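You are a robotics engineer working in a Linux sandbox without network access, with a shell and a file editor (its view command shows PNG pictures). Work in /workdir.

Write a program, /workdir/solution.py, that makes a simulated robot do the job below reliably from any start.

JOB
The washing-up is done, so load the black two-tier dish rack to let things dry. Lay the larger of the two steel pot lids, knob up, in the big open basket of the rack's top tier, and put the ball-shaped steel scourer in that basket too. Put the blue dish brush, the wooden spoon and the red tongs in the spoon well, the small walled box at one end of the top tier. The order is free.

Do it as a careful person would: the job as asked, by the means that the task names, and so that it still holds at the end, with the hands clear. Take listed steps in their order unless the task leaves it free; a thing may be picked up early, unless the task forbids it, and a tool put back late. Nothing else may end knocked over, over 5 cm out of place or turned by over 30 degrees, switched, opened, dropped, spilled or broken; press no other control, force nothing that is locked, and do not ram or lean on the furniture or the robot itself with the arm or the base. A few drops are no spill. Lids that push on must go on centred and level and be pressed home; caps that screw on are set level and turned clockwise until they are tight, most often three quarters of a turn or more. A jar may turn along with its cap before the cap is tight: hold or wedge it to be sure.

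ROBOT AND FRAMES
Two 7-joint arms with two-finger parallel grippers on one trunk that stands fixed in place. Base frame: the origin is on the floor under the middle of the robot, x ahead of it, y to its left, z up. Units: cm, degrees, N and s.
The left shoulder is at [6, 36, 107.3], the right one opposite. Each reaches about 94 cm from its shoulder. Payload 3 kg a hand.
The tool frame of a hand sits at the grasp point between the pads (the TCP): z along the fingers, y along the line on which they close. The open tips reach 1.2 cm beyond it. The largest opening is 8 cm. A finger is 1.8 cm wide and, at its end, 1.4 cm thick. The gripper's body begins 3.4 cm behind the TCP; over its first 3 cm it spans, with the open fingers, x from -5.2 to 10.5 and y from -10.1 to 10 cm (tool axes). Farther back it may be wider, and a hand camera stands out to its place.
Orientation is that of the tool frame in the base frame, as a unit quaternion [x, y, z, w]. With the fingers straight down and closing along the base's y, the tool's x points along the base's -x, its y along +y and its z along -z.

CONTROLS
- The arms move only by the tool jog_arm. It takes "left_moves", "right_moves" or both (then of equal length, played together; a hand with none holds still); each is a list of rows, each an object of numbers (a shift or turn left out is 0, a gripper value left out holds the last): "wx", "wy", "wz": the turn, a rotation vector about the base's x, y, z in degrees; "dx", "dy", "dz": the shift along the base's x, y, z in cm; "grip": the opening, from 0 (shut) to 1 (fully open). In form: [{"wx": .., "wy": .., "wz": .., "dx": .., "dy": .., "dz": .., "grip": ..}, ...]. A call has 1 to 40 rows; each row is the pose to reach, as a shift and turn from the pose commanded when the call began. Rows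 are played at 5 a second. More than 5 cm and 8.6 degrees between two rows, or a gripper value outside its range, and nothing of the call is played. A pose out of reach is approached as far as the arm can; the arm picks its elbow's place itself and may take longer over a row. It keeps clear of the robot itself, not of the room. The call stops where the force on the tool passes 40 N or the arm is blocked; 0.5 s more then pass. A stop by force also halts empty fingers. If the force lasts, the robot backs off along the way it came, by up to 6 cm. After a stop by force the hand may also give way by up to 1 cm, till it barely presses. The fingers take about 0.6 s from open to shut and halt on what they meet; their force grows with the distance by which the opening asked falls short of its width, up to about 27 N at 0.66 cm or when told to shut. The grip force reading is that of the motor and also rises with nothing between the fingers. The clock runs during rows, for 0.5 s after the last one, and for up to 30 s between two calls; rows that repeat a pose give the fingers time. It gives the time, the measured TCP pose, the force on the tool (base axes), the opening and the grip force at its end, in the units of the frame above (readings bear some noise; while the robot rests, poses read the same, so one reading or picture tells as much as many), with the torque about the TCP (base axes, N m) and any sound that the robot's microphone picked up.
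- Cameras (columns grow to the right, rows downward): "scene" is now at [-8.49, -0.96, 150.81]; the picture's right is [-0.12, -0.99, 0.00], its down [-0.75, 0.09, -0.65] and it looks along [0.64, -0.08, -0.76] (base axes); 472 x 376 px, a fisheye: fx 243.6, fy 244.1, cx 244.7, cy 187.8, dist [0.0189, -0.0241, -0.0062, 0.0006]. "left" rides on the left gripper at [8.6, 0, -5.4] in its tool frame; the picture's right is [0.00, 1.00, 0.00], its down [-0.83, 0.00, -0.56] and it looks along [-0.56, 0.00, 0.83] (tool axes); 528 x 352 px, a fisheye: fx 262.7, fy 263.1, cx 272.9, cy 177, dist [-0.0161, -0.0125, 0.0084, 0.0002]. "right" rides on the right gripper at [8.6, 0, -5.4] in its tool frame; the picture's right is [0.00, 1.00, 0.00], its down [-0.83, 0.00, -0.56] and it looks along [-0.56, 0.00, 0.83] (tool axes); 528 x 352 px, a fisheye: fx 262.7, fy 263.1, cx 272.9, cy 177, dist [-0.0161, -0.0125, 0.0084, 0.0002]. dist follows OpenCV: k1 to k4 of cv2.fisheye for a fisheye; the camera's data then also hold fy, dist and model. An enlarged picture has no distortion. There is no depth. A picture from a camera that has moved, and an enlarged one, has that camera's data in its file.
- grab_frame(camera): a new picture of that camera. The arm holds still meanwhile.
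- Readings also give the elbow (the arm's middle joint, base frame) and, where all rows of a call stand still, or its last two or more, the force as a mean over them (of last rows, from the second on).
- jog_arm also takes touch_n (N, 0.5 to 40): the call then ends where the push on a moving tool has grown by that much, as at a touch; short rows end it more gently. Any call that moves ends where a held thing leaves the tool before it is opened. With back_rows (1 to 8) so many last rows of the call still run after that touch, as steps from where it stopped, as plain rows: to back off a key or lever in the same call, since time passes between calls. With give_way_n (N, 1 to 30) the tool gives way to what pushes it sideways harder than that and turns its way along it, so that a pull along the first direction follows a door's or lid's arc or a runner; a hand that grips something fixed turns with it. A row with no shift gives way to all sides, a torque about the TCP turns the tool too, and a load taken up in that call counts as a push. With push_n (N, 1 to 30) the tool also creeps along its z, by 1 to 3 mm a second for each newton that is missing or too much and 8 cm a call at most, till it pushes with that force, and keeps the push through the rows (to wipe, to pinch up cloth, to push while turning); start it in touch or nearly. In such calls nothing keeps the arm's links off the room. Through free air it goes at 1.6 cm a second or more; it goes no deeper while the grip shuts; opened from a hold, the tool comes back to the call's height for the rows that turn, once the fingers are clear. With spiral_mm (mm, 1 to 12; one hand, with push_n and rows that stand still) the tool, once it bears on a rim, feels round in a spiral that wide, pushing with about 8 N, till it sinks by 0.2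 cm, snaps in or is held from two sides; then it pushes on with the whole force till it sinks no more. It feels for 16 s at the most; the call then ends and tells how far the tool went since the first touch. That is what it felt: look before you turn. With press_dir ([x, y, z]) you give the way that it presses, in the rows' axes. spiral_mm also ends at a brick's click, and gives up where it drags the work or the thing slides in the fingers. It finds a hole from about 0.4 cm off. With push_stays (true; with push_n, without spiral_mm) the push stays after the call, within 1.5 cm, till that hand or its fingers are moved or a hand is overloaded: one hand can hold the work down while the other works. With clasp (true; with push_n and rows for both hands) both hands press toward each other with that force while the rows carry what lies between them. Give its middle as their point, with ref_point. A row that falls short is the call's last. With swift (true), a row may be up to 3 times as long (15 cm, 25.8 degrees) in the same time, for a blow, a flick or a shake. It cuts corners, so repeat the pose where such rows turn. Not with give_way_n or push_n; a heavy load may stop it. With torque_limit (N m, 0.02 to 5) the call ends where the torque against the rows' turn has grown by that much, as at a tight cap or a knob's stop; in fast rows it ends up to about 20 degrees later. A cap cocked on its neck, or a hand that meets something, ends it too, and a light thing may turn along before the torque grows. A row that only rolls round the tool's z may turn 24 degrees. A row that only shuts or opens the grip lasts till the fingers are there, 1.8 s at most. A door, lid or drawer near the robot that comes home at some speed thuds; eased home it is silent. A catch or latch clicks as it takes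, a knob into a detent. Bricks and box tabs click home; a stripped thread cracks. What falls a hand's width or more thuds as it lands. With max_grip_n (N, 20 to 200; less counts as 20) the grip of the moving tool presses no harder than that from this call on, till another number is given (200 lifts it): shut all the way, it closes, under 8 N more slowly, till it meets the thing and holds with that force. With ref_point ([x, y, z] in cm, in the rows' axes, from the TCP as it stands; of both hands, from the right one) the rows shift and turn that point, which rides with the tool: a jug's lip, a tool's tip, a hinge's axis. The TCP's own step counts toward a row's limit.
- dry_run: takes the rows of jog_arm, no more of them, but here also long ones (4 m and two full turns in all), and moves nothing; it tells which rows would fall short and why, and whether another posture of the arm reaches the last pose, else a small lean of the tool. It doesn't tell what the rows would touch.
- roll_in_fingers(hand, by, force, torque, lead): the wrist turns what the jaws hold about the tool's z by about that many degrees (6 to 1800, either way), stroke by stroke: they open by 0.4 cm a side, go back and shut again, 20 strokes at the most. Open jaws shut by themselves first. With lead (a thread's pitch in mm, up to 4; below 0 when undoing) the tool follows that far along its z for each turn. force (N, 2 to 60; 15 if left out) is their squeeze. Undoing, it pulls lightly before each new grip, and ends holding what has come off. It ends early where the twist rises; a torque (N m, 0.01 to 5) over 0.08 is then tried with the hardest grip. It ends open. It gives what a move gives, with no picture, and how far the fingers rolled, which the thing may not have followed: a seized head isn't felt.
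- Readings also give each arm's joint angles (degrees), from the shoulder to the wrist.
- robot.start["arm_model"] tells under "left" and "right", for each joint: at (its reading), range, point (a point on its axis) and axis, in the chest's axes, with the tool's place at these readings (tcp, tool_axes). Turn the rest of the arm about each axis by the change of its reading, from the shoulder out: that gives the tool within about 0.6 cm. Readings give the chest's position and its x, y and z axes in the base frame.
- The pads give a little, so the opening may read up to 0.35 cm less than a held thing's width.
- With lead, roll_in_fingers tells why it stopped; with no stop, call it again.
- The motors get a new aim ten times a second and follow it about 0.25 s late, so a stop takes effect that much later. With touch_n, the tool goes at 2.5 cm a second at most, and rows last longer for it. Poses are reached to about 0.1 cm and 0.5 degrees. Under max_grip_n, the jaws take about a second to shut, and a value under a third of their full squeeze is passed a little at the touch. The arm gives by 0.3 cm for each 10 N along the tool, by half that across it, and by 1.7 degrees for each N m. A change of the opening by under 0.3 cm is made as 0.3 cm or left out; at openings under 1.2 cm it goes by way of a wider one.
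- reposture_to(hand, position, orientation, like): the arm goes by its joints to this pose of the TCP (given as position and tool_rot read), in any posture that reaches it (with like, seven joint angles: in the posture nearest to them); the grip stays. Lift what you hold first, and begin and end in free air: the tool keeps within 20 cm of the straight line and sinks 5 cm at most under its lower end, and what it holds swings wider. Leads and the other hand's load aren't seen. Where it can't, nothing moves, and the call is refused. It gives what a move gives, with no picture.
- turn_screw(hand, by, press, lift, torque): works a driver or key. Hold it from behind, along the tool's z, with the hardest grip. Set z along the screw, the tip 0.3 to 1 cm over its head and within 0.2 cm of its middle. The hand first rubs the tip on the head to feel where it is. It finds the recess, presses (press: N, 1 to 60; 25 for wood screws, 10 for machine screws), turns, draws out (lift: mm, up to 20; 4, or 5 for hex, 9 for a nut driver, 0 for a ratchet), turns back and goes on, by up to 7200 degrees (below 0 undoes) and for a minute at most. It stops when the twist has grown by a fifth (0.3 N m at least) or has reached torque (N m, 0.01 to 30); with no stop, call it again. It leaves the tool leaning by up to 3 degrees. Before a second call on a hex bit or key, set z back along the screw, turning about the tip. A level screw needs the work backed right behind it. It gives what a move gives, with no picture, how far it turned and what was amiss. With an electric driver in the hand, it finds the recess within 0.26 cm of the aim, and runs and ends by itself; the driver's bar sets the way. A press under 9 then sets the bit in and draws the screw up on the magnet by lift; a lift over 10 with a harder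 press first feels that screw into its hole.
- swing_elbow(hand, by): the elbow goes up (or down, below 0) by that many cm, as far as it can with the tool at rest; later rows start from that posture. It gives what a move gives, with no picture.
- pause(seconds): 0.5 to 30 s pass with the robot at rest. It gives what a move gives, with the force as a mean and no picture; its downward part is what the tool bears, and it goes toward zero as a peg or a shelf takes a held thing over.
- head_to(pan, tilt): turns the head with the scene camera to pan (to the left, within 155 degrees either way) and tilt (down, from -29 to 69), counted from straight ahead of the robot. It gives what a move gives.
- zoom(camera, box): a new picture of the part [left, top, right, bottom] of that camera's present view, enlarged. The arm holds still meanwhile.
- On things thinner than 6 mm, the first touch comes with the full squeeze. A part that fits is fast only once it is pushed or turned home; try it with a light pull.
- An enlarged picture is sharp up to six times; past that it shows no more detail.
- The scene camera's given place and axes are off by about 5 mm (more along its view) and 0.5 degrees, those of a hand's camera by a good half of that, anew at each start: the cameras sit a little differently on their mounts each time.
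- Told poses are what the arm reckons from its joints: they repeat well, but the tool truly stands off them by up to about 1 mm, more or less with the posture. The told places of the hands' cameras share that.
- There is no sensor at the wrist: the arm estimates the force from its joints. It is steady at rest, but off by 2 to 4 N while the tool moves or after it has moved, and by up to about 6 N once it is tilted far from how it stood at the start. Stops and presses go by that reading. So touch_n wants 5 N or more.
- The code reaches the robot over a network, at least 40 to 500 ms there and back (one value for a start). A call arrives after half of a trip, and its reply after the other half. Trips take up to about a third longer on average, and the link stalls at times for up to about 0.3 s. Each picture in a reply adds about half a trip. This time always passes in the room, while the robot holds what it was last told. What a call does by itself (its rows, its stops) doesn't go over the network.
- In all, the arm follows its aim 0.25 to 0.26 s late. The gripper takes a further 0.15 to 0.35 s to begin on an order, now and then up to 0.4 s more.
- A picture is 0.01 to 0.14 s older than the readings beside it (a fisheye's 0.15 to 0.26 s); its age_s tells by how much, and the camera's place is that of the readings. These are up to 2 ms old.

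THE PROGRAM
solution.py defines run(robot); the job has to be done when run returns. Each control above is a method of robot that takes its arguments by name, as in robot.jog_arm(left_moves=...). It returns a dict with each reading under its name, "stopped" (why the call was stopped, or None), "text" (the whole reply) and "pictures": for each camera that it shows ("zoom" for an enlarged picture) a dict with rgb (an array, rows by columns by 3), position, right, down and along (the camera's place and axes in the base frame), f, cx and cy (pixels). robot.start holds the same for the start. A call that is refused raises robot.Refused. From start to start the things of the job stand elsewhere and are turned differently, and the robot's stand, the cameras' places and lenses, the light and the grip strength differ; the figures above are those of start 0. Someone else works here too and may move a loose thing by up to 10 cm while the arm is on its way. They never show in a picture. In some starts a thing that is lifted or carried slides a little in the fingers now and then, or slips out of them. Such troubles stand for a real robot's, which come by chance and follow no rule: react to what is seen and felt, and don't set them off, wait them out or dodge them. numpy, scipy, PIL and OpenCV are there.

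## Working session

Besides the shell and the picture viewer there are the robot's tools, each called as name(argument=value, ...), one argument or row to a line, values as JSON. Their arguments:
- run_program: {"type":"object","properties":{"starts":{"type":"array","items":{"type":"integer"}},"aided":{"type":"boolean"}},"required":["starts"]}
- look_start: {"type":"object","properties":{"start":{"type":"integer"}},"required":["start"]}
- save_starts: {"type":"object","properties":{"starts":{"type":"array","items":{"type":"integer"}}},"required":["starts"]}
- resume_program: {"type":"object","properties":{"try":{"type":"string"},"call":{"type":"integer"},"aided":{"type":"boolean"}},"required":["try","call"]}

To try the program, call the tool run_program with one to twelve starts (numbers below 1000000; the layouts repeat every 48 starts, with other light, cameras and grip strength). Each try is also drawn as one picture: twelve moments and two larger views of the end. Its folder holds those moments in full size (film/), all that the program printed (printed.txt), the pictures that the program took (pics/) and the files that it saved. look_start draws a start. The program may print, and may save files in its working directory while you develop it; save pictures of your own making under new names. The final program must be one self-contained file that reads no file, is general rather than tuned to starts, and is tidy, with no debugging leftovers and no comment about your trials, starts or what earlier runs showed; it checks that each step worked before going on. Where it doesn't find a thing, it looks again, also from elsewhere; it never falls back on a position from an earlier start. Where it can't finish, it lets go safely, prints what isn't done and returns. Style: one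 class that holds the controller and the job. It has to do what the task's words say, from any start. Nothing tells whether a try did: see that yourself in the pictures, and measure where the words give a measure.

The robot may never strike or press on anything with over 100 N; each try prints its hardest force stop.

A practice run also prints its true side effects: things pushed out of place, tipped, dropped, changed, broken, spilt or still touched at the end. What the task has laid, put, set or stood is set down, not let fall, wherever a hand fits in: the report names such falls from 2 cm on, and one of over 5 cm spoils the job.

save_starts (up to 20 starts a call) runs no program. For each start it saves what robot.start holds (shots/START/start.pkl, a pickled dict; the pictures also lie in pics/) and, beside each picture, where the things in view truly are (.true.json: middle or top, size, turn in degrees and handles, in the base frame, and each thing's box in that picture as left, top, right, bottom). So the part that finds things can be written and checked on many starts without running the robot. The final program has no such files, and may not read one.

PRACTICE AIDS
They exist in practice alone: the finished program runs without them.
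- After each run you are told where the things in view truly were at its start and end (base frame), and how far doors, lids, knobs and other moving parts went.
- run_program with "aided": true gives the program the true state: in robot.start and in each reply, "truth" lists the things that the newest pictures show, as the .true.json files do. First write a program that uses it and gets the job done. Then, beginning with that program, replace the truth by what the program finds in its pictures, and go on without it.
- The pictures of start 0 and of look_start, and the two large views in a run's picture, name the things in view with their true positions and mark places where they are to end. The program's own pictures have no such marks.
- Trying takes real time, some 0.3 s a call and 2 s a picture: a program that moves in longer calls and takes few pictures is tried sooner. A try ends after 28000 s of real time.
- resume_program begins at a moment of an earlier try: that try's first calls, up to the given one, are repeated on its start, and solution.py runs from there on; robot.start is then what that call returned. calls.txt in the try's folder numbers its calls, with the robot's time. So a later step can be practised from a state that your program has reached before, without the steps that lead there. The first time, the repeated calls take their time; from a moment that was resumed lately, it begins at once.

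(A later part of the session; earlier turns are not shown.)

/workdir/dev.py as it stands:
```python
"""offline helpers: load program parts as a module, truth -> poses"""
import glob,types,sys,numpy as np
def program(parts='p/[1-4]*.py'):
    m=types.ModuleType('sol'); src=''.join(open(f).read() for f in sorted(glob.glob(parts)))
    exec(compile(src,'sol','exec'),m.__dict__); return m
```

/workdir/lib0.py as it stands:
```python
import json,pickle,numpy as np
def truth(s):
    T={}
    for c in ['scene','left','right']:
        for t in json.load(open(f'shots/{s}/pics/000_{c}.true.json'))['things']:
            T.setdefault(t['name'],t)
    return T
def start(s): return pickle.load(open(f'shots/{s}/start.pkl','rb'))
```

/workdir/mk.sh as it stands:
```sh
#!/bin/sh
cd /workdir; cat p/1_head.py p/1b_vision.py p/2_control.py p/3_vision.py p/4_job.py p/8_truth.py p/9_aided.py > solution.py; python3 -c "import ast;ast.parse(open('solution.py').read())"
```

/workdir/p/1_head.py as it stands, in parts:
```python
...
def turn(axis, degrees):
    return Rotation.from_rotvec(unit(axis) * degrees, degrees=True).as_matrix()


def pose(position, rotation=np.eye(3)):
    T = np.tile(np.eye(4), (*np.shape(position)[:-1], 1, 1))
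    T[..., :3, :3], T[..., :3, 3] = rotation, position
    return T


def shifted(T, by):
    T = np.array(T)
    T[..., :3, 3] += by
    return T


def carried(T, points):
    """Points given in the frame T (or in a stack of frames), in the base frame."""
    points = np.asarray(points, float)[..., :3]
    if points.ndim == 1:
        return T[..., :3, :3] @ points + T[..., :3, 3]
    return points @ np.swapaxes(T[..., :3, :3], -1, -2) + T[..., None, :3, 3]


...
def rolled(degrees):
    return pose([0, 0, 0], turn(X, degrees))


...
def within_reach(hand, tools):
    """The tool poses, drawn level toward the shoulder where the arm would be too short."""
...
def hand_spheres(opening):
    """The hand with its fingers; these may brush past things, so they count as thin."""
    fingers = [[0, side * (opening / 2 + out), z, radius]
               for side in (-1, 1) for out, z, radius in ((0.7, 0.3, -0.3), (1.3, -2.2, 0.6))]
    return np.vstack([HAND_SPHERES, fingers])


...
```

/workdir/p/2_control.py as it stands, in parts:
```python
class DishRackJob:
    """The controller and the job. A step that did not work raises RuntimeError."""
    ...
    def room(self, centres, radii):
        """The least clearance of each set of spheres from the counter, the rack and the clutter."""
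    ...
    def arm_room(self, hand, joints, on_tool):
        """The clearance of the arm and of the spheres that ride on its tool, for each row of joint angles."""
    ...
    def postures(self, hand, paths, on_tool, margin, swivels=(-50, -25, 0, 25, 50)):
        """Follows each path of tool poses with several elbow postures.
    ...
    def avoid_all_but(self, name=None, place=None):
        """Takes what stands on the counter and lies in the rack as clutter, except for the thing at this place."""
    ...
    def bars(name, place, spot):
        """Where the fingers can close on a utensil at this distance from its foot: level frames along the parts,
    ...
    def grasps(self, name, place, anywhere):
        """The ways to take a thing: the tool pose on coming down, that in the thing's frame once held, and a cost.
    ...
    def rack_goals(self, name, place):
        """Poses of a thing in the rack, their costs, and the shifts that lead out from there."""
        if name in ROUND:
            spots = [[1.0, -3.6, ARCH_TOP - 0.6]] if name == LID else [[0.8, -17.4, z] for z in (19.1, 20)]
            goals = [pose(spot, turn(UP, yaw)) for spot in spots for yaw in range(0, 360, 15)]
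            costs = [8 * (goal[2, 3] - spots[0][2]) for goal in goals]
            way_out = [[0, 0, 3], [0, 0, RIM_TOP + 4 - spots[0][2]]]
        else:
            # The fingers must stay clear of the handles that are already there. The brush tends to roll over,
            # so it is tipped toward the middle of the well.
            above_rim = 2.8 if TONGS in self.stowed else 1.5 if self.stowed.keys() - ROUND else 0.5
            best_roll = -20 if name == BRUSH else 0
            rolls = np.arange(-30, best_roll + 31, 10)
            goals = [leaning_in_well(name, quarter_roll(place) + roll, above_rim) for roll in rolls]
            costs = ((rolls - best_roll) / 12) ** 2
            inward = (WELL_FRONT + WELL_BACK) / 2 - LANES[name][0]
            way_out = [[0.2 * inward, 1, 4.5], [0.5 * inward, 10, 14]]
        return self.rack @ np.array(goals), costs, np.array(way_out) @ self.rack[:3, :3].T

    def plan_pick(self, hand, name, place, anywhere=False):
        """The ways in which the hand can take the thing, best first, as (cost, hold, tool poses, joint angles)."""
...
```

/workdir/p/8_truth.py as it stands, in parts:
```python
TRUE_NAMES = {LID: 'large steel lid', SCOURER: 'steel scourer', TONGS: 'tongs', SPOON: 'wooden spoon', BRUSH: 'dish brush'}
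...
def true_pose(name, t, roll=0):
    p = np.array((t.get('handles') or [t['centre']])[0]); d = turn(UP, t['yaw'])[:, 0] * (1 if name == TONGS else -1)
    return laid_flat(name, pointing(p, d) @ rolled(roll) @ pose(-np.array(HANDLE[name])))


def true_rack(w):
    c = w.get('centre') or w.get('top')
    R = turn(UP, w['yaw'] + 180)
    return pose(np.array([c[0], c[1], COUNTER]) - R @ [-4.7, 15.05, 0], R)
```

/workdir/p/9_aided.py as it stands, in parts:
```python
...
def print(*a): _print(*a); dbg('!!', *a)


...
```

```bash
cd /workdir && python3 - <<'EOF'
from lib0 import *
for k,t in truth(0).items(): print(k,{a:b for a,b in t.items() if a not in('name','box')})
EOF
python3 - <<'EOF'
import re
f='/workdir/p/2_control.py'; s=open(f).read()
s=s.replace("way_out = [[0.2 * inward, 1, 4.5], [0.5 * inward, 10, 14]]","way_out = [[0.2 * inward, 1, 4.5], [0.3 * inward, 8, 16]]")
open(f,'w').write(s)
EOF
./mk.sh; (time python3 t8.py all $(seq 0 2 47) > t8a.txt) 2>&1 | grep real & (python3 t8.py all $(seq 1 2 47) > t8b.txt); wait; sort -n -s -k1,1 t8a.txt t8b.txt > t8.txt; grep -c DIRECT t8.txt; grep -v DIRECT t8.txt | cut -c1-150
```

```text
large steel lid {'centre': [62.4, 15.5, 88.9], 'size': [21.4, 21.4, 5.8], 'yaw': 104.0, 'tilt': 0, 'foot_top_z': [86.0, 91.8], 'handles': [[62.4, 15.5, 91.0]]}
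dish rack top basket {'top': [64.4, -31.5, 103.6], 'size': [22.0, 28.0], 'yaw': -180.0}
steel scourer {'centre': [54.5, 35.5, 87.7], 'size': [7.4, 7.4, 3.5], 'yaw': -125.0, 'tilt': 0, 'foot_top_z': [86.0, 89.5]}
dish brush {'centre': [81.0, 31.0, 88.0], 'size': [25.0, 5.0, 3.9], 'yaw': -88.0, 'tilt': 0, 'foot_top_z': [86.0, 89.9], 'handles': [[80.7, 37.5, 87.3]]}
dish rack spoon well {'top': [59.0, -9.8, 103.6], 'size': [11.0, 13.0], 'yaw': -180.0}
wooden spoon {'centre': [65.0, 45.0, 86.8], 'size': [29.9, 4.8, 1.6], 'yaw': 180.0, 'tilt': 0, 'foot_top_z': [86.0, 87.6], 'handles': [[70.9, 45.0, 86.6]]}
tongs {'centre': [63.8, -62.4, 87.5], 'size': [26.9, 4.5, 3.0], 'yaw': -122.0, 'tilt': 0, 'foot_top_z': [86.0, 89.0], 'handles': [[64.2, -59.0, 87.5]]}
dish rack {'centre': [62.5, -24.4, 99.7], 'size': [29.7, 46.9, 27.4], 'yaw': -180.0, 'tilt': 0, 'foot_top_z': [86.0, 113.4]}
real	3m5.011s
167
1 [-0. -5.] scourer      left m1.0 cost 0.5 7.0s RELAY1 room 5.0 5.0 hold [0.  0.  2.5] z [ 0.  0. -1.] [ 0.  0. -1.] (array([62.7, 14.1]), array([ 0.
1 [-0. -5.] tongs        right m1.0 cost 16.1 1.0s PUSH [ 57.2 -54.5] [ 61.5 -64.2] [ 0.1  0.7 -0.7] 2.3
2 [0. 0.] scourer      left m1.0 cost 0.4 6.3s RELAY1 room 5.0 5.0 hold [0.  0.  2.5] z [ 0.  0. -1.] [ 0.  0. -1.] (array([62.6, 14.1]), array([ 0.9,
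3 [5. 0.] scourer      left m1.0 cost 0.5 5.1s RELAY1 room 5.0 5.0 hold [0.  0.  2.5] z [ 0.  0. -1.] [ 0.  0. -1.] (array([62.7, 14.1]), array([ 0.9,
4 [5. 0.] scourer      left m1.0 cost 0.9 5.2s RELAY1 room 5.0 5.0 hold [0.  0.  2.5] z [ 0.  0. -1.] [ 0.  0. -1.] (array([62.7, 14.1]), array([ 0.9,
5 [-0.  0.] scourer      left m1.0 cost 0.4 6.5s RELAY1 room 5.0 5.0 hold [0.  0.  2.5] z [ 0.  0. -1.] [ 0.  0. -1.] (array([62.7, 14.1]), array([ 0.
5 [-0.  0.] tongs        right m1.0 cost 11.0 1.2s PUSH [ 56.1 -57.7] [ 56.7 -62.5] [-0.2  0.5 -0.9] 3.1
6 [-0.  0.] scourer      left m1.0 cost 0.4 6.5s RELAY1 room 5.0 5.0 hold [0.  0.  2.5] z [ 0.  0. -1.] [ 0.  0. -1.] (array([62.7, 14.1]), array([ 0.
6 [-0.  0.] tongs        right m1.0 cost 11.2 1.2s PUSH [ 61.3 -57. ] [ 63.1 -64.2] [-0.   0.5 -0.9] 3.3
7 [5. 0.] scourer      left m1.0 cost 0.5 5.3s RELAY1 room 5.0 5.0 hold [0.  0.  2.5] z [ 0.  0. -1.] [ 0.  0. -1.] (array([62.6, 14.1]), array([ 0.9,
7 [5. 0.] tongs        right m0.2 cost 15.2 3.5s RELAY1 room 0.6 1.8 hold [6.  0.  0.4] z [-0.   0.2 -1. ] [-0. -0. -1.] (array([ 47.7, -65.8]), array
8 [5. 5.] scourer      left m1.0 cost 0.6 3.1s RELAY1 room 5.0 4.9 hold [0.  0.  2.5] z [ 0.  0. -1.] [ 0.  0. -1.] (array([59.7, 14.1]), array([ 0.9,
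9 [-0.  0.] scourer      left m1.0 cost 0.6 6.7s RELAY1 room 5.0 5.0 hold [0.  0.  2.5] z [ 0.  0. -1.] [ 0.  0. -1.] (array([62.7, 14.1]), array([ 0.
9 [-0.  0.] tongs        right m1.0 cost 11.0 1.2s PUSH [ 56.1 -57.7] [ 56.7 -62.5] [-0.2  0.5 -0.9] 3.1
10 [-0.  0.] scourer      left m1.0 cost 0.8 6.5s RELAY1 room 5.0 5.0 hold [0.  0.  2.5] z [ 0.  0. -1.] [ 0.  0. -1.] (array([62.7, 14.1]), array([ 0
11 [ 0. -5.] tongs        right m1.0 cost 11.8 1.1s PUSH [ 60.5 -56.8] [ 63.4 -63.6] [ 0.1  0.5 -0.9] 3.2
12 [-0. -5.] scourer      left m1.0 cost 0.6 7.4s RELAY1 room 5.0 5.0 hold [0.  0.  2.5] z [ 0.  0. -1.] [ 0.  0. -1.] (array([62.7, 14.1]), array([ 0
12 [-0. -5.] tongs        right m1.0 cost 11.2 1.2s PUSH [ 59.1 -57.3] [ 60.2 -63.8] [-0.2  0.5 -0.9] 3.6
12 [-0. -5.] dish brush   left m0.2 cost 17.3 2.8s PUSH [88.3 22.5] [77.6 23.2] [ 0.5 -0.2 -0.9] 0.9
13 [0. 0.] scourer      left m1.0 cost 0.7 6.7s RELAY1 room 5.0 5.0 hold [0.  0.  2.5] z [ 0.  0. -1.] [ 0.  0. -1.] (array([62.6, 14.1]), array([ 0.9
14 [ 5. -5.] scourer      left m1.0 cost 0.8 7.1s RELAY1 room 5.0 5.0 hold [0.  0.  2.5] z [ 0.  0. -1.] [ 0.  0. -1.] (array([62.6, 14.1]), array([ 0
14 [ 5. -5.] tongs        NONE [ 57.6 -61.6] [1.  0.3]
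16 [-0. -5.] scourer      left m1.0 cost 0.5 8.0s RELAY1 room 5.0 5.0 hold [0.  0.  2.5] z [ 0.  0. -1.] [ 0.  0. -1.] (array([62.7, 14.1]), array([ 0
16 [-0. -5.] tongs        right m1.0 cost 12.1 1.4s PUSH [ 57.5 -56.9] [ 60.5 -67.2] [-0.2  0.5 -0.9] 3.1
17 [-0.  0.] scourer      left m1.0 cost 0.3 7.0s RELAY1 room 5.0 5.0 hold [0.  0.  2.5] z [ 0.  0. -1.] [ 0.  0. -1.] (array([62.7, 14.1]), array([ 0
17 [-0.  0.] tongs        right m1.0 cost 11.0 1.4s PUSH [ 56.1 -57.7] [ 56.7 -62.5] [-0.2  0.5 -0.9] 3.1
17 [-0.  0.] dish brush   left m1.0 cost 13.6 1.4s PUSH [87.4 20.7] [80.  21.5] [ 0.4 -0.2 -0.9] 1.8
18 [-0. -5.] scourer      left m1.0 cost 0.3 7.9s RELAY1 room 5.0 5.0 hold [0.  0.  2.5] z [ 0.  0. -1.] [ 0.  0. -1.] (array([62.7, 14.1]), array([ 0
19 [0. 0.] scourer      left m1.0 cost 0.6 7.1s RELAY1 room 5.0 5.0 hold [0.  0.  2.5] z [ 0.  0. -1.] [ 0.  0. -1.] (array([62.6, 14.1]), array([ 0.9
19 [0. 0.] tongs        right m1.0 cost 18.8 1.1s PUSH [ 57.9 -53.8] [ 58.9 -63.1] [-0.1  0.7 -0.7] 1.5
20 [0. 0.] scourer      left m1.0 cost 0.5 7.2s RELAY1 room 5.0 5.0 hold [0.  0.  2.5] z [ 0.  0. -1.] [ 0.  0. -1.] (array([62.6, 14.1]), array([ 0.9
20 [0. 0.] tongs        right m1.0 cost 10.1 1.4s PUSH [ 62.5 -58.2] [ 63.1 -62.5] [-0.2  0.5 -0.9] 3.7
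21 [-0.  0.] scourer      left m1.0 cost 0.7 7.1s RELAY1 room 5.0 5.0 hold [0.  0.  2.5] z [ 0.  0. -1.] [ 0.  0. -1.] (array([62.7, 14.1]), array([ 0
22 [0. 0.] scourer      left m1.0 cost 0.5 7.6s RELAY1 room 5.0 5.0 hold [0.  0.  2.5] z [ 0.  0. -1.] [ 0.  0. -1.] (array([62.6, 14.1]), array([ 0.9
23 [-0.  0.] scourer      left m1.0 cost 0.7 7.5s RELAY1 room 5.0 5.0 hold [0.  0.  2.5] z [ 0.  0. -1.] [ 0.  0. -1.] (array([62.7, 14.1]), array([ 0
23 [-0.  0.] tongs        right m0.2 cost 25.2 2.2s PUSH [ 53.6 -52.8] [ 58.5 -65.8] [-0.   0.7 -0.7] 0.4
24 [ 0. -5.] scourer      left m1.0 cost 0.4 8.0s RELAY1 room 5.0 5.0 hold [0.  0.  2.5] z [ 0.  0. -1.] [ 0.  0. -1.] (array([62.6, 14.1]), array([ 0
24 [ 0. -5.] tongs        right m0.2 cost 25.4 2.2s PUSH [ 59.1 -52.8] [ 62.5 -62.9] [ 0.1  0.7 -0.7] 0.5
25 [-0.  0.] scourer      left m1.0 cost 0.5 7.3s RELAY1 room 5.0 5.0 hold [0.  0.  2.5] z [ 0.  0. -1.] [ 0.  0. -1.] (array([62.7, 14.1]), array([ 0
25 [-0.  0.] tongs        right m1.0 cost 10.8 1.4s PUSH [ 56.8 -58.1] [ 59.3 -65. ] [-0.1  0.5 -0.9] 3.3
26 [0. 0.] scourer      left m1.0 cost 0.4 7.1s RELAY1 room 5.0 5.0 hold [0.  0.  2.5] z [ 0.  0. -1.] [ 0.  0. -1.] (array([62.6, 14.1]), array([ 0.9
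27 [-0.  0.] scourer      left m1.0 cost 0.4 7.0s RELAY1 room 5.0 5.0 hold [0.  0.  2.5] z [ 0.  0. -1.] [ 0.  0. -1.] (array([62.7, 14.1]), array([ 0
27 [-0.  0.] tongs        right m1.0 cost 11.3 1.3s PUSH [ 55.3 -57.1] [ 58.  -63.9] [ 0.1  0.5 -0.9] 3.1
28 [5. 0.] scourer      left m1.0 cost 0.5 5.8s RELAY1 room 5.0 5.0 hold [0.  0.  2.5] z [ 0.  0. -1.] [ 0.  0. -1.] (array([62.7, 14.1]), array([ 0.9
29 [0. 0.] scourer      left m1.0 cost 0.4 7.2s RELAY1 room 5.0 5.0 hold [0.  0.  2.5] z [ 0.  0. -1.] [ 0.  0. -1.] (array([62.6, 14.1]), array([ 0.9
29 [0. 0.] tongs        right m1.0 cost 11.0 1.4s PUSH [ 56.  -57.7] [ 56.6 -62.5] [-0.2  0.5 -0.9] 3.1
29 [0. 0.] dish brush   left m1.0 cost 8.7 1.6s PUSH [85.6 22.1] [78.2 22.3] [ 0.5 -0.2 -0.9] 3.0
30 [5. 5.] scourer      left m1.0 cost 0.7 3.5s RELAY1 room 5.0 4.9 hold [0.  0.  2.5] z [ 0.  0. -1.] [ 0.  0. -1.] (array([59.7, 14.1]), array([ 0.9
30 [5. 5.] tongs        NONE [ 61.3 -58.9] [1.  0.2]
31 [0. 0.] scourer      left m1.0 cost 0.7 7.0s RELAY1 room 5.0 5.0 hold [0.  0.  2.5] z [ 0.  0. -1.] [ 0.  0. -1.] (array([62.6, 14.1]), array([ 0.9
31 [0. 0.] tongs        right m1.0 cost 11.0 1.3s PUSH [ 56.  -57.7] [ 56.6 -62.5] [-0.2  0.5 -0.9] 3.1
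32 [0. 0.] scourer      left m1.0 cost 0.7 7.3s RELAY1 room 5.0 5.0 hold [0.  0.  2.5] z [ 0.  0. -1.] [ 0.  0. -1.] (array([62.6, 14.1]), array([ 0.9
32 [0. 0.] tongs        right m1.0 cost 11.0 1.4s PUSH [ 56.  -57.7] [ 56.6 -62.5] [-0.2  0.5 -0.9] 3.1
33 [0. 0.] tongs        right m1.0 cost 17.1 1.2s PUSH [ 62.4 -54.4] [ 63.8 -63.7] [-0.1  0.5 -0.9] 1.5
35 [-0.  0.] scourer      left m1.0 cost 0.6 7.6s RELAY1 room 5.0 5.0 hold [0.  0.  2.5] z [ 0.  0. -1.] [ 0.  0. -1.] (array([62.7, 14.1]), array([ 0
36 [0. 0.] scourer      left m1.0 cost 0.4 7.7s RELAY1 room 5.0 5.0 hold [0.  0.  2.5] z [ 0.  0. -1.] [ 0.  0. -1.] (array([62.6, 14.1]), array([ 0.9
36 [0. 0.] tongs        right m1.0 cost 18.0 1.3s PUSH [ 71.7 -54.7] [ 71.5 -61.2] [ 0.1  0.5 -0.9] 1.2
37 [5. 0.] scourer      left m1.0 cost 0.8 6.3s RELAY1 room 5.0 5.0 hold [0.  0.  2.5] z [ 0.  0. -1.] [ 0.  0. -1.] (array([62.6, 14.1]), array([ 0.9
38 [5. 0.] scourer      left m1.0 cost 0.4 6.0s RELAY1 room 5.0 5.0 hold [0.  0.  2.5] z [ 0.  0. -1.] [ 0.  0. -1.] (array([62.6, 14.1]), array([ 0.9
39 [-0.  0.] scourer      left m1.0 cost 0.4 7.3s RELAY1 room 5.0 5.0 hold [0.  0.  2.5] z [ 0.  0. -1.] [ 0.  0. -1.] (array([62.7, 14.1]), array([ 0
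40 [ 0. -5.] scourer      left m1.0 cost 0.5 8.4s RELAY1 room 5.0 5.0 hold [0.  0.  2.5] z [ 0.  0. -1.] [ 0.  0. -1.] (array([62.6, 14.1]), array([ 0
40 [ 0. -5.] tongs        right m1.0 cost 11.1 1.3s PUSH [ 59.  -57.3] [ 60.1 -63.8] [-0.2  0.5 -0.9] 3.6
40 [ 0. -5.] dish brush   left m0.2 cost 20.9 3.0s PUSH [90.9 41.9] [81.3 41.7] [ 0.7  0.2 -0.7] 0.6
41 [-0.  0.] scourer      left m1.0 cost 0.3 7.2s RELAY1 room 5.0 5.0 hold [0.  0.  2.5] z [ 0.  0. -1.] [ 0.  0. -1.] (array([62.7, 14.1]), array([ 0
43 [ 5. -5.] scourer      left m1.0 cost 0.5 7.1s RELAY1 room 5.0 5.0 hold [0.  0.  2.5] z [ 0.  0. -1.] [ 0.  0. -1.] (array([62.6, 14.1]), array([ 0
44 [-0.  0.] scourer      left m1.0 cost 0.5 7.2s RELAY1 room 5.0 5.0 hold [0.  0.  2.5] z [ 0.  0. -1.] [ 0.  0. -1.] (array([62.7, 14.1]), array([ 0
44 [-0.  0.] tongs        right m1.0 cost 13.1 1.2s PUSH [ 67.3 -55.5] [ 67.4 -59.9] [-0.2  0.4 -0.9] 2.4
45 [-0.  0.] scourer      left m1.0 cost 0.8 7.1s RELAY1 room 5.0 5.0 hold [0.  0.  2.5] z [ 0.  0. -1.] [ 0.  0. -1.] (array([62.7, 14.1]), array([ 0
45 [-0.  0.] tongs        right m1.0 cost 6.1 2.5s RELAY1 room 4.0 1.3 hold [8.9 0.  0.2] z [-0.2  0.2 -1. ] [-0.2  0.  -1. ] (array([ 75.6, -65.8]), 
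46 [0. 0.] scourer      left m1.0 cost 0.5 7.2s RELAY1 room 5.0 5.0 hold [0.  0.  2.5] z [ 0.  0. -1.] [ 0.  0. -1.] (array([62.6, 14.1]), array([ 0.9
46 [0. 0.] tongs        right m1.0 cost 10.0 1.4s PUSH [ 61.8 -58. ] [ 62.2 -62.3] [-0.2  0.5 -0.9] 3.8
```

```bash
cd /workdir && cat > t11.py <<'EOF'
from lib0 import *
import dev,time,sys,os
m=dev.program('p/[128]*.py'); np.set_printoptions(precision=1,suppress=True,linewidth=200)
class R: start={}
for s in map(int,sys.argv[1:]):
    n=m.TONGS
    T=truth(s); j=m.DishRackJob(R); j.rack=m.true_rack(T['dish rack spoon well'])
    P=m.true_pose(n,T[m.TRUE_NAMES[n]],0); L=np.linalg.inv(j.rack)@P
    j.avoid_all_but(n,P)
    opts=j.grasps(n,P,False); sp=m.hand_spheres(3.2)
    rooms=np.array([j.room(m.carried(o[0],sp),sp[:,3]) for o in opts])
    print(s,'foot',L[:3,3],'dir',L[:3,0],'tips',m.carried(L,[28,0,0])[:2],'grasps',len(opts),'hand room best',rooms.max().round(1),'picks',len(j.plan_pick('right',n,P)),len(j.plan_pick('right',n,P,True)))
EOF
python3 t11.py $(seq 0 47)
```

```text
0 foot [  6.5 -24.5   1.6] dir [-0.5 -0.8 -0. ] tips [ -8.3 -48.2] grasps 102 hand room best 4.7 picks 67 35
1 foot [ 17.1 -25.1   1.6] dir [-1.  -0.2 -0. ] tips [-10.4 -29.9] grasps 102 hand room best -0.3 picks 0 0
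2 foot [ 20.7 -32.5   1.6] dir [-1.  -0.1 -0. ] tips [ -7.3 -34.4] grasps 102 hand room best 4.6 picks 6 3
3 foot [-14.6 -29.9   1.6] dir [ 1.  -0.2 -0. ] tips [ 12.7 -36.2] grasps 102 hand room best 4.6 picks 16 8Traceback (most recent call last):
  File "/workdir/t11.py", line 8, in <module>
    P=m.true_pose(n,T[m.TRUE_NAMES[n]],0); L=np.linalg.inv(j.rack)@P
                    ~^^^^^^^^^^^^^^^^^
KeyError: 'tongs'
```

look_start(
  start=20,
)

```text
time_s: 0.0
left_position: [53.79, 23.97, 135.11]
left_tool_rot: [0.0, 1.0, 0.0, 0.0]
left_contact_force: [0.0, 0.0, 0.0]
left_torque: [0.0, 0.0, 0.0]
left_gripper_width: 8.01
left_finger_force: 0.1
left_joint angles: [2.4, -6.5, 10.6, 84.1, 1.2, 102.3, 13.2]
left_elbow: [10.41, 34.29, 139.61]
right_position: [52.22, -17.03, 134.73]
right_tool_rot: [0.0, 1.0, 0.0, 0.0]
right_contact_force: [0.0, 0.0, 0.0]
right_torque: [0.0, 0.0, 0.0]
right_gripper_width: 8.01
right_finger_force: 0.0
right_joint angles: [15.2, -5.5, 6.6, 83.7, 0.6, 101.7, 21.9]
right_elbow: [10.68, -33.69, 139.51]
chest position: [0.01, 0.0, 107.29]
chest axes: [[1.0, 0.0, 0.0], [0.0, 1.0, 0.0], [0.0, 0.0, 1.0]]
head pan, tilt: [-2.7, 39.5]
pictures: runs/013_start20/pics/000_scene.png, runs/013_start20/pics/000_right.png, runs/013_start20/pics/000_left.png
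```

```bash
cd /workdir && sed -i "s/^    P=m.true_pose(n,T\[m.TRUE_NAMES\[n\]\],0); L=/    if 'tongs' not in T: print(s,'no tongs in view'); continue\n    P=m.true_pose(n,T[m.TRUE_NAMES[n]],0); L=/" t11.py && python3 t11.py $(seq 4 47) | paste - <(for s in $(seq 4 47); do grep "^$s .*tongs" t8.txt | grep -oE "DIRECT|PUSH|RELAY|NONE" || echo -; done)
```

```text
4 no tongs in view	-
5 foot [ 16.5 -32.1   1.6] dir [-1. -0. -0.] tips [-11.5 -32.1] grasps 102 hand room best 2.7 picks 0 0	PUSH
6 foot [ 21.6 -29.9   1.6] dir [-1.  -0.1 -0. ] tips [ -6.4 -31.8] grasps 102 hand room best 2.0 picks 0 0	PUSH
7 foot [ -4.6 -35.8   1.6] dir [ 1.   0.1 -0. ] tips [ 23.4 -34.4] grasps 102 hand room best 4.7 picks 4 4	RELAY
8 foot [ 16.6 -33.8   1.6] dir [-1. -0. -0.] tips [-11.4 -33.8] grasps 102 hand room best 4.3 picks 19 12	DIRECT
9 foot [ 16.5 -32.1   1.6] dir [-1. -0. -0.] tips [-11.5 -32.1] grasps 102 hand room best 2.7 picks 0 0	PUSH
10 no tongs in view	-
11 foot [ 20.1 -25.9   1.6] dir [-1.  -0.2 -0. ] tips [ -7.2 -32.2] grasps 102 hand room best 1.7 picks 0 0	PUSH
12 foot [ 16.5 -32.1   1.6] dir [-1. -0. -0.] tips [-11.5 -32.1] grasps 102 hand room best 2.7 picks 0 0	PUSH
13 foot [-10.1 -28.8   1.6] dir [ 1.  -0.3 -0. ] tips [ 16.9 -36. ] grasps 102 hand room best 4.6 picks 12 6	DIRECT
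14 foot [ -6.1 -36.8   1.6] dir [ 1.   0.3 -0. ] tips [ 20.9 -29.1] grasps 102 hand room best 2.0 picks 0 0	NONE
15 foot [ -5.2 -35.7   1.6] dir [ 1.  0. -0.] tips [ 22.8 -34.8] grasps 102 hand room best 4.7 picks 14 8	DIRECT
16 foot [ 17.8 -30.6   1.6] dir [-1. -0. -0.] tips [-10.2 -31.5] grasps 102 hand room best 1.9 picks 0 0	PUSH
17 foot [ 16.5 -32.1   1.6] dir [-1. -0. -0.] tips [-11.5 -32.1] grasps 102 hand room best 2.7 picks 0 0	PUSH
18 foot [-11.3 -25.8   1.6] dir [ 0.5 -0.9 -0. ] tips [  3.1 -49.8] grasps 102 hand room best 4.7 picks 76 40	DIRECT
19 foot [ 15.1 -31.4   1.6] dir [-1.   0.1 -0. ] tips [-12.7 -28. ] grasps 102 hand room best -0.8 picks 0 0	PUSH
20 foot [ 19.8 -32.3   1.6] dir [-1. -0. -0.] tips [ -8.2 -33.2] grasps 102 hand room best 3.6 picks 0 0	PUSH
21 foot [  6.8 -27.4   1.6] dir [-0.8 -0.6 -0. ] tips [-16.4 -43. ] grasps 102 hand room best 4.7 picks 44 21	DIRECT
22 foot [-10.2 -35.9   1.6] dir [ 1.   0.2 -0. ] tips [ 17.5 -31.6] grasps 102 hand room best 3.1 picks 0 0	DIRECT
23 foot [ 13.9 -26.3   1.6] dir [-1.  -0.1 -0. ] tips [-14.1 -27.7] grasps 102 hand room best -1.2 picks 0 0	PUSH
24 foot [ 19.4 -25.5   1.6] dir [-1.  -0.1 -0. ] tips [ -8.5 -27.9] grasps 102 hand room best -1.2 picks 0 0	PUSH
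25 foot [ 16.6 -28.4   1.6] dir [-1.  -0.2 -0. ] tips [-10.9 -33.2] grasps 102 hand room best 3.0 picks 0 0	PUSH
26 foot [ -8.9 -32.4   1.6] dir [ 1.  0. -0.] tips [ 19.1 -32.4] grasps 102 hand room best 3.0 picks 0 0	DIRECT
27 foot [ 14.9 -26.6   1.6] dir [-1.  -0.2 -0. ] tips [-12.4 -32.4] grasps 102 hand room best 2.0 picks 0 0	PUSH
28 foot [ 12.4 -33.8   1.6] dir [-1. -0. -0.] tips [-15.6 -34.2] grasps 102 hand room best 4.6 picks 11 5	DIRECT
29 foot [ 16.4 -32.1   1.6] dir [-1.  0. -0.] tips [-11.6 -32.1] grasps 102 hand room best 2.7 picks 0 0	PUSH
30 foot [ -2.3 -34.    1.6] dir [ 1.   0.2 -0. ] tips [ 25.2 -29.2] grasps 102 hand room best 4.6 picks 0 0	NONE
31 foot [ 16.4 -32.1   1.6] dir [-1.  0. -0.] tips [-11.6 -32.1] grasps 102 hand room best 2.7 picks 0 0	PUSH
32 foot [ 16.4 -32.1   1.6] dir [-1.  0. -0.] tips [-11.6 -32.1] grasps 102 hand room best 2.7 picks 0 0	PUSH
33 foot [ 19.7 -31.    1.6] dir [-1.   0.1 -0. ] tips [ -8.2 -28.6] grasps 102 hand room best -0.4 picks 0 0	PUSH
34 foot [  6.6 -24.5   1.6] dir [-0.6 -0.8 -0. ] tips [ -9.9 -47.2] grasps 102 hand room best 4.7 picks 58 28	DIRECT
35 foot [ -4.8 -25.2   1.6] dir [ 0.4 -0.9 -0. ] tips [  7.  -50.6] grasps 102 hand room best 4.7 picks 84 46	DIRECT
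36 foot [-12.8 -32.4   1.6] dir [ 1.   0.1 -0. ] tips [ 14.9 -28.5] grasps 102 hand room best -0.1 picks 0 0	PUSH
37 foot [-12.7 -47.1   1.6] dir [ 0.8  0.6 -0. ] tips [  9.1 -29.5] grasps 102 hand room best 4.7 picks 6 29	DIRECT
38 foot [-15.2 -35.4   1.6] dir [ 1.   0.1 -0. ] tips [ 12.6 -32.5] grasps 102 hand room best 3.6 picks 6 2	DIRECT
39 foot [ -9.3 -26.2   1.6] dir [ 0.6 -0.8 -0. ] tips [  7.9 -48.2] grasps 102 hand room best 4.7 picks 72 40	DIRECT
40 foot [ 16.4 -32.1   1.6] dir [-1.  0. -0.] tips [-11.6 -32.1] grasps 102 hand room best 2.7 picks 0 0	PUSH
41 foot [  6.7 -25.7   1.6] dir [-0.7 -0.7 -0. ] tips [-13.1 -45.5] grasps 102 hand room best 4.7 picks 50 23	DIRECT
42 foot [ -9.  -34.2   1.6] dir [ 1. -0. -0.] tips [ 19.  -35.1] grasps 102 hand room best 4.7 picks 14 8	DIRECT
43 foot [ 10.4 -32.3   1.6] dir [-1.  -0.2 -0. ] tips [-16.9 -38.6] grasps 102 hand room best 4.7 picks 21 9	DIRECT
44 foot [-17.2 -32.9   1.6] dir [ 1.   0.1 -0. ] tips [ 10.6 -29.5] grasps 102 hand room best 0.7 picks 0 0	PUSH
45 foot [  7.1 -45.8   1.6] dir [-0.7  0.7 -0. ] tips [-12.3 -25.7] grasps 102 hand room best 4.6 picks 0 22	RELAY
46 foot [ 19.2 -33.5   1.6] dir [-1.  0. -0.] tips [ -8.8 -32.6] grasps 102 hand room best 3.3 picks 0 0	PUSH
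47 foot [-12.4 -26.1   1.6] dir [ 0.5 -0.8 -0. ] tips [  2.8 -49.6] grasps 102 hand room best 4.7 picks 80 42	DIRECT
```

View /workdir/runs/013_start20/pics/000_scene.png

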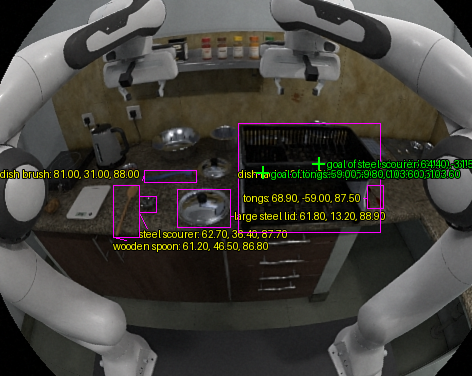

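```bash
cd /workdir && cat > t12.py <<'EOF'
from lib0 import *
import dev,time,sys,os
from itertools import product
m=dev.program('p/[128]*.py'); np.set_printoptions(precision=1,suppress=True,linewidth=200)
class R: start={}
for s in map(int,sys.argv[1:]):
    n=m.TONGS
    T=truth(s); j=m.DishRackJob(R); j.rack=m.true_rack(T['dish rack spoon well'])
    P=m.true_pose(n,T[m.TRUE_NAMES[n]],0); L=np.linalg.inv(j.rack)@P
    j.avoid_all_but(n,P); sp=m.hand_spheres(2.4)
    print(s,'foot',L[:3,3],'dir',L[:3,0])
    for spot in (18.4,22.4):
      bar,rolls=min(j.bars(n,P,spot),key=lambda b:b[0][1,3]); sg=np.sign(rolls[1])
      out=[]
      for roll in (10,20,30,40):
        res=[]
        for pitch in (-10,0,12,24):
            best=-9
            for yaw in (0,180):
                g=bar@m.rolled(sg*roll)@m.pose([0,0,0],m.turn(m.Y,pitch)@m.turn(m.UP,yaw)@m.FINGERS_DOWN)
                paths=np.stack([g]+[m.within_reach('right',m.shifted(g,up*m.UP)) for up in (7,35)])[None]
                jo,c=j.postures('right',paths,sp,-5)
                for k in range(5):
                    if np.isfinite(c[0,k]): best=max(best,j.arm_room('right',jo[0,k],sp).min())
            res.append(best)
        out.append('r%d %s'%(roll,np.array(res)))
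      print('  ',spot,*out)
EOF
python3 t12.py 5 20 46 6 11 16 25 27 44 33 36 19 1 14 30 7 22 26
```

```text
5 foot [ 16.5 -32.1   1.6] dir [-1. -0. -0.]
   18.4 r10 [-0.6 -0.7 -1.1 -0.6] r20 [2.6 2.7 3.  3. ] r30 [2.  2.2 1.8 1.3] r40 [ 0.3  0.4  0.1 -0.3]
   22.4 r10 [-0.5 -0.5 -0.9  0.4] r20 [2.8 2.9 3.3 3. ] r30 [1.9 2.  1.7 1.2] r40 [ 0.2  0.3 -0.  -0.4]
20 foot [ 19.8 -32.3   1.6] dir [-1. -0. -0.]
   18.4 r10 [ 0.   0.2  0.  -0.2] r20 [3.4 3.4 3.4 3.1] r30 [2.  2.2 1.8 1.3] r40 [ 0.3  0.4  0.1 -0.3]
   22.4 r10 [0.4 0.5 0.4 0.9] r20 [3.3 3.3 3.3 2.9] r30 [1.9 2.  1.7 1.2] r40 [ 0.2  0.3 -0.  -0.4]
46 foot [ 19.2 -33.5   1.6] dir [-1.  0. -0.]
   18.4 r10 [ 0.2  0.1 -0.3 -0.6] r20 [3.4 3.4 3.4 3.1] r30 [2.  2.2 1.8 1.3] r40 [ 0.3  0.4  0.1 -0.3]
   22.4 r10 [ 0.3  0.2 -0.3  0.3] r20 [3.3 3.3 3.3 2.9] r30 [1.9 2.  1.7 1.2] r40 [ 0.2  0.3 -0.  -0.4]
6 foot [ 21.6 -29.9   1.6] dir [-1.  -0.1 -0. ]
   18.4 r10 [-1.5 -1.3 -1.3 -1.6] r20 [1.8 2.  2.3 2.5] r30 [2.  2.2 1.8 1.3] r40 [ 0.3  0.4  0.1 -0.3]
   22.4 r10 [-1.  -0.8 -0.9 -0.6] r20 [2.2 2.5 3.  2.9] r30 [1.9 2.  1.7 1.2] r40 [ 0.2  0.3 -0.  -0.4]
11 foot [ 20.1 -25.9   1.6] dir [-1.  -0.2 -0. ]
   18.4 r10 [-3.9 -3.  -2.2 -1.6] r20 [-0.8  0.2  1.2  1.7] r30 [2.  2.2 1.8 1.3] r40 [ 0.3  0.4  0.1 -0.3]
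   22.4 r10 [-2.8 -2.  -1.2 -0.3] r20 [0.3 1.3 2.3 2.9] r30 [1.9 2.  1.7 1.2] r40 [ 0.2  0.3 -0.  -0.4]
16 foot [ 17.8 -30.6   1.6] dir [-1. -0. -0.]
   18.4 r10 [-2.3 -2.1 -2.  -1.7] r20 [1.  1.3 1.5 2.2] r30 [2.  2.2 1.8 1.3] r40 [ 0.3  0.4  0.1 -0.3]
   22.4 r10 [-1.9 -1.8 -1.6 -0.6] r20 [1.4 1.7 1.9 2.9] r30 [1.9 2.  1.7 1.2] r40 [ 0.2  0.3 -0.  -0.4]
25 foot [ 16.6 -28.4   1.6] dir [-1.  -0.2 -0. ]
   18.4 r10 [-1.6 -1.1 -0.8 -0.2] r20 [1.5 2.2 2.6 3.1] r30 [2.  2.2 1.8 1.3] r40 [ 0.3  0.4  0.1 -0.3]
   22.4 r10 [-0.8 -0.4  0.   1.4] r20 [2.3 3.  3.3 2.9] r30 [1.9 2.  1.7 1.2] r40 [ 0.2  0.3 -0.  -0.4]
27 foot [ 14.9 -26.6   1.6] dir [-1.  -0.2 -0. ]
   18.4 r10 [-2.8 -2.3 -1.9 -0.8] r20 [0.3 1.  1.5 2. ] r30 [2.  2.2 1.8 1.3] r40 [ 0.3  0.4  0.1 -0.3]
   22.4 r10 [-1.9 -1.4 -1.   0.8] r20 [1.2 1.9 2.6 2.9] r30 [1.9 2.  1.7 1.2] r40 [ 0.2  0.3 -0.  -0.4]
44 foot [-17.2 -32.9   1.6] dir [ 1.   0.1 -0. ]
   18.4 r10 [-2.3 -1.8 -1.3 -1.3] r20 [0.8 1.5 1.6 1.4] r30 [2.  2.2 1.8 1.3] r40 [ 0.3  0.4  0.1 -0.3]
   22.4 r10 [-2.1 -1.6 -1.4 -1.6] r20 [1.  1.7 1.5 1.4] r30 [1.9 2.  1.7 1.2] r40 [ 0.2  0.3 -0.  -9. ]
33 foot [ 19.7 -31.    1.6] dir [-1.   0.1 -0. ]
   18.4 r10 [-2.7 -3.  -3.7 -4.3] r20 [ 0.3  0.2 -0.5 -0.4] r30 [1.9 2.1 1.8 1.3] r40 [ 0.3  0.4  0.1 -0.3]
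   22.4 r10 [-2.8 -3.2 -4.  -3.4] r20 [ 0.4  0.  -0.7  0.3] r30 [1.9 2.  1.7 1.2] r40 [ 0.2  0.3 -0.  -0.4]
36 foot [-12.8 -32.4   1.6] dir [ 1.   0.1 -0. ]
   18.4 r10 [-2.8 -2.3 -2.1 -2.5] r20 [0.3 0.8 0.7 0.5] r30 [2.  2.2 1.8 1.3] r40 [ 0.3  0.4  0.1 -9. ]
   22.4 r10 [-2.7 -2.3 -2.4 -9. ] r20 [ 0.4  0.7  0.6 -9. ] r30 [ 1.9  2.   1.7 -9. ] r40 [ 0.2  0.3 -9.  -9. ]
19 foot [ 15.1 -31.4   1.6] dir [-1.   0.1 -0. ]
   18.4 r10 [-3.  -3.6 -4.5 -3.8] r20 [ 0.1 -0.4 -1.3 -0.1] r30 [1.7 1.9 1.6 1.2] r40 [ 0.3  0.4  0.1 -0.3]
   22.4 r10 [-3.3 -3.9 -3.5 -2.6] r20 [-0.1 -0.7 -1.4 -0.1] r30 [1.6 1.8 1.5 1.1] r40 [ 0.2  0.3 -0.  -0.4]
1 foot [ 17.1 -25.1   1.6] dir [-1.  -0.2 -0. ]
   18.4 r10 [-9.  -4.6 -4.2 -3.4] r20 [-2.1 -1.3 -0.7 -0.1] r30 [0.6 1.  1.3 1.3] r40 [ 0.3  0.4  0.1 -0.3]
   22.4 r10 [-4.4 -3.9 -3.3 -1.9] r20 [-1.2 -0.5  0.3  1. ] r30 [1.6 2.  1.7 1.2] r40 [ 0.2  0.3 -0.  -0.4]
14 foot [ -6.1 -36.8   1.6] dir [ 1.   0.3 -0. ]
   18.4 r10 [-1.7 -9.  -9.  -9. ] r20 [-9 -9 -9 -9] r30 [-9 -9 -9 -9] r40 [-9 -9 -9 -9]
   22.4 r10 [-9 -9 -9 -9] r20 [-9 -9 -9 -9] r30 [-9 -9 -9 -9] r40 [-9 -9 -9 -9]
30 foot [ -2.3 -34.    1.6] dir [ 1.   0.2 -0. ]
   18.4 r10 [-1.2 -9.  -9.  -9. ] r20 [ 1.8 -9.  -9.  -9. ] r30 [-9 -9 -9 -9] r40 [-9 -9 -9 -9]
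   22.4 r10 [-9 -9 -9 -9] r20 [-9 -9 -9 -9] r30 [-9 -9 -9 -9] r40 [-9 -9 -9 -9]
7 foot [ -4.6 -35.8   1.6] dir [ 1.   0.1 -0. ]
   18.4 r10 [ 1.1 -9.  -9.  -9. ] r20 [ 3.4 -9.  -9.  -9. ] r30 [-9 -9 -9 -9] r40 [-9 -9 -9 -9]
   22.4 r10 [-9 -9 -9 -9] r20 [-9 -9 -9 -9] r30 [-9 -9 -9 -9] r40 [-9 -9 -9 -9]
22 foot [-10.2 -35.9   1.6] dir [ 1.   0.2 -0. ]
   18.4 r10 [ 0.3  0.4  0.3 -9. ] r20 [ 3.4  3.4  3.4 -9. ] r30 [ 2.   2.2  1.8 -9. ] r40 [ 0.3  0.4 -9.  -9. ]
   22.4 r10 [ 0.2  0.2 -0.6 -9. ] r20 [ 3.3  3.3 -9.  -9. ] r30 [ 1.9  2.  -9.  -9. ] r40 [ 0.2  0.3 -9.  -9. ]
26 foot [ -8.9 -32.4   1.6] dir [ 1.  0. -0.]
   18.4 r10 [-0.7 -0.   0.4 -9. ] r20 [ 2.3  3.2  3.4 -9. ] r30 [ 2.   2.2  1.8 -9. ] r40 [ 0.3  0.4  0.1 -9. ]
   22.4 r10 [-0.3  0.2 -9.  -9. ] r20 [ 2.8  3.3 -9.  -9. ] r30 [ 1.9  2.  -9.  -9. ] r40 [ 0.2  0.3 -9.  -9. ]
```

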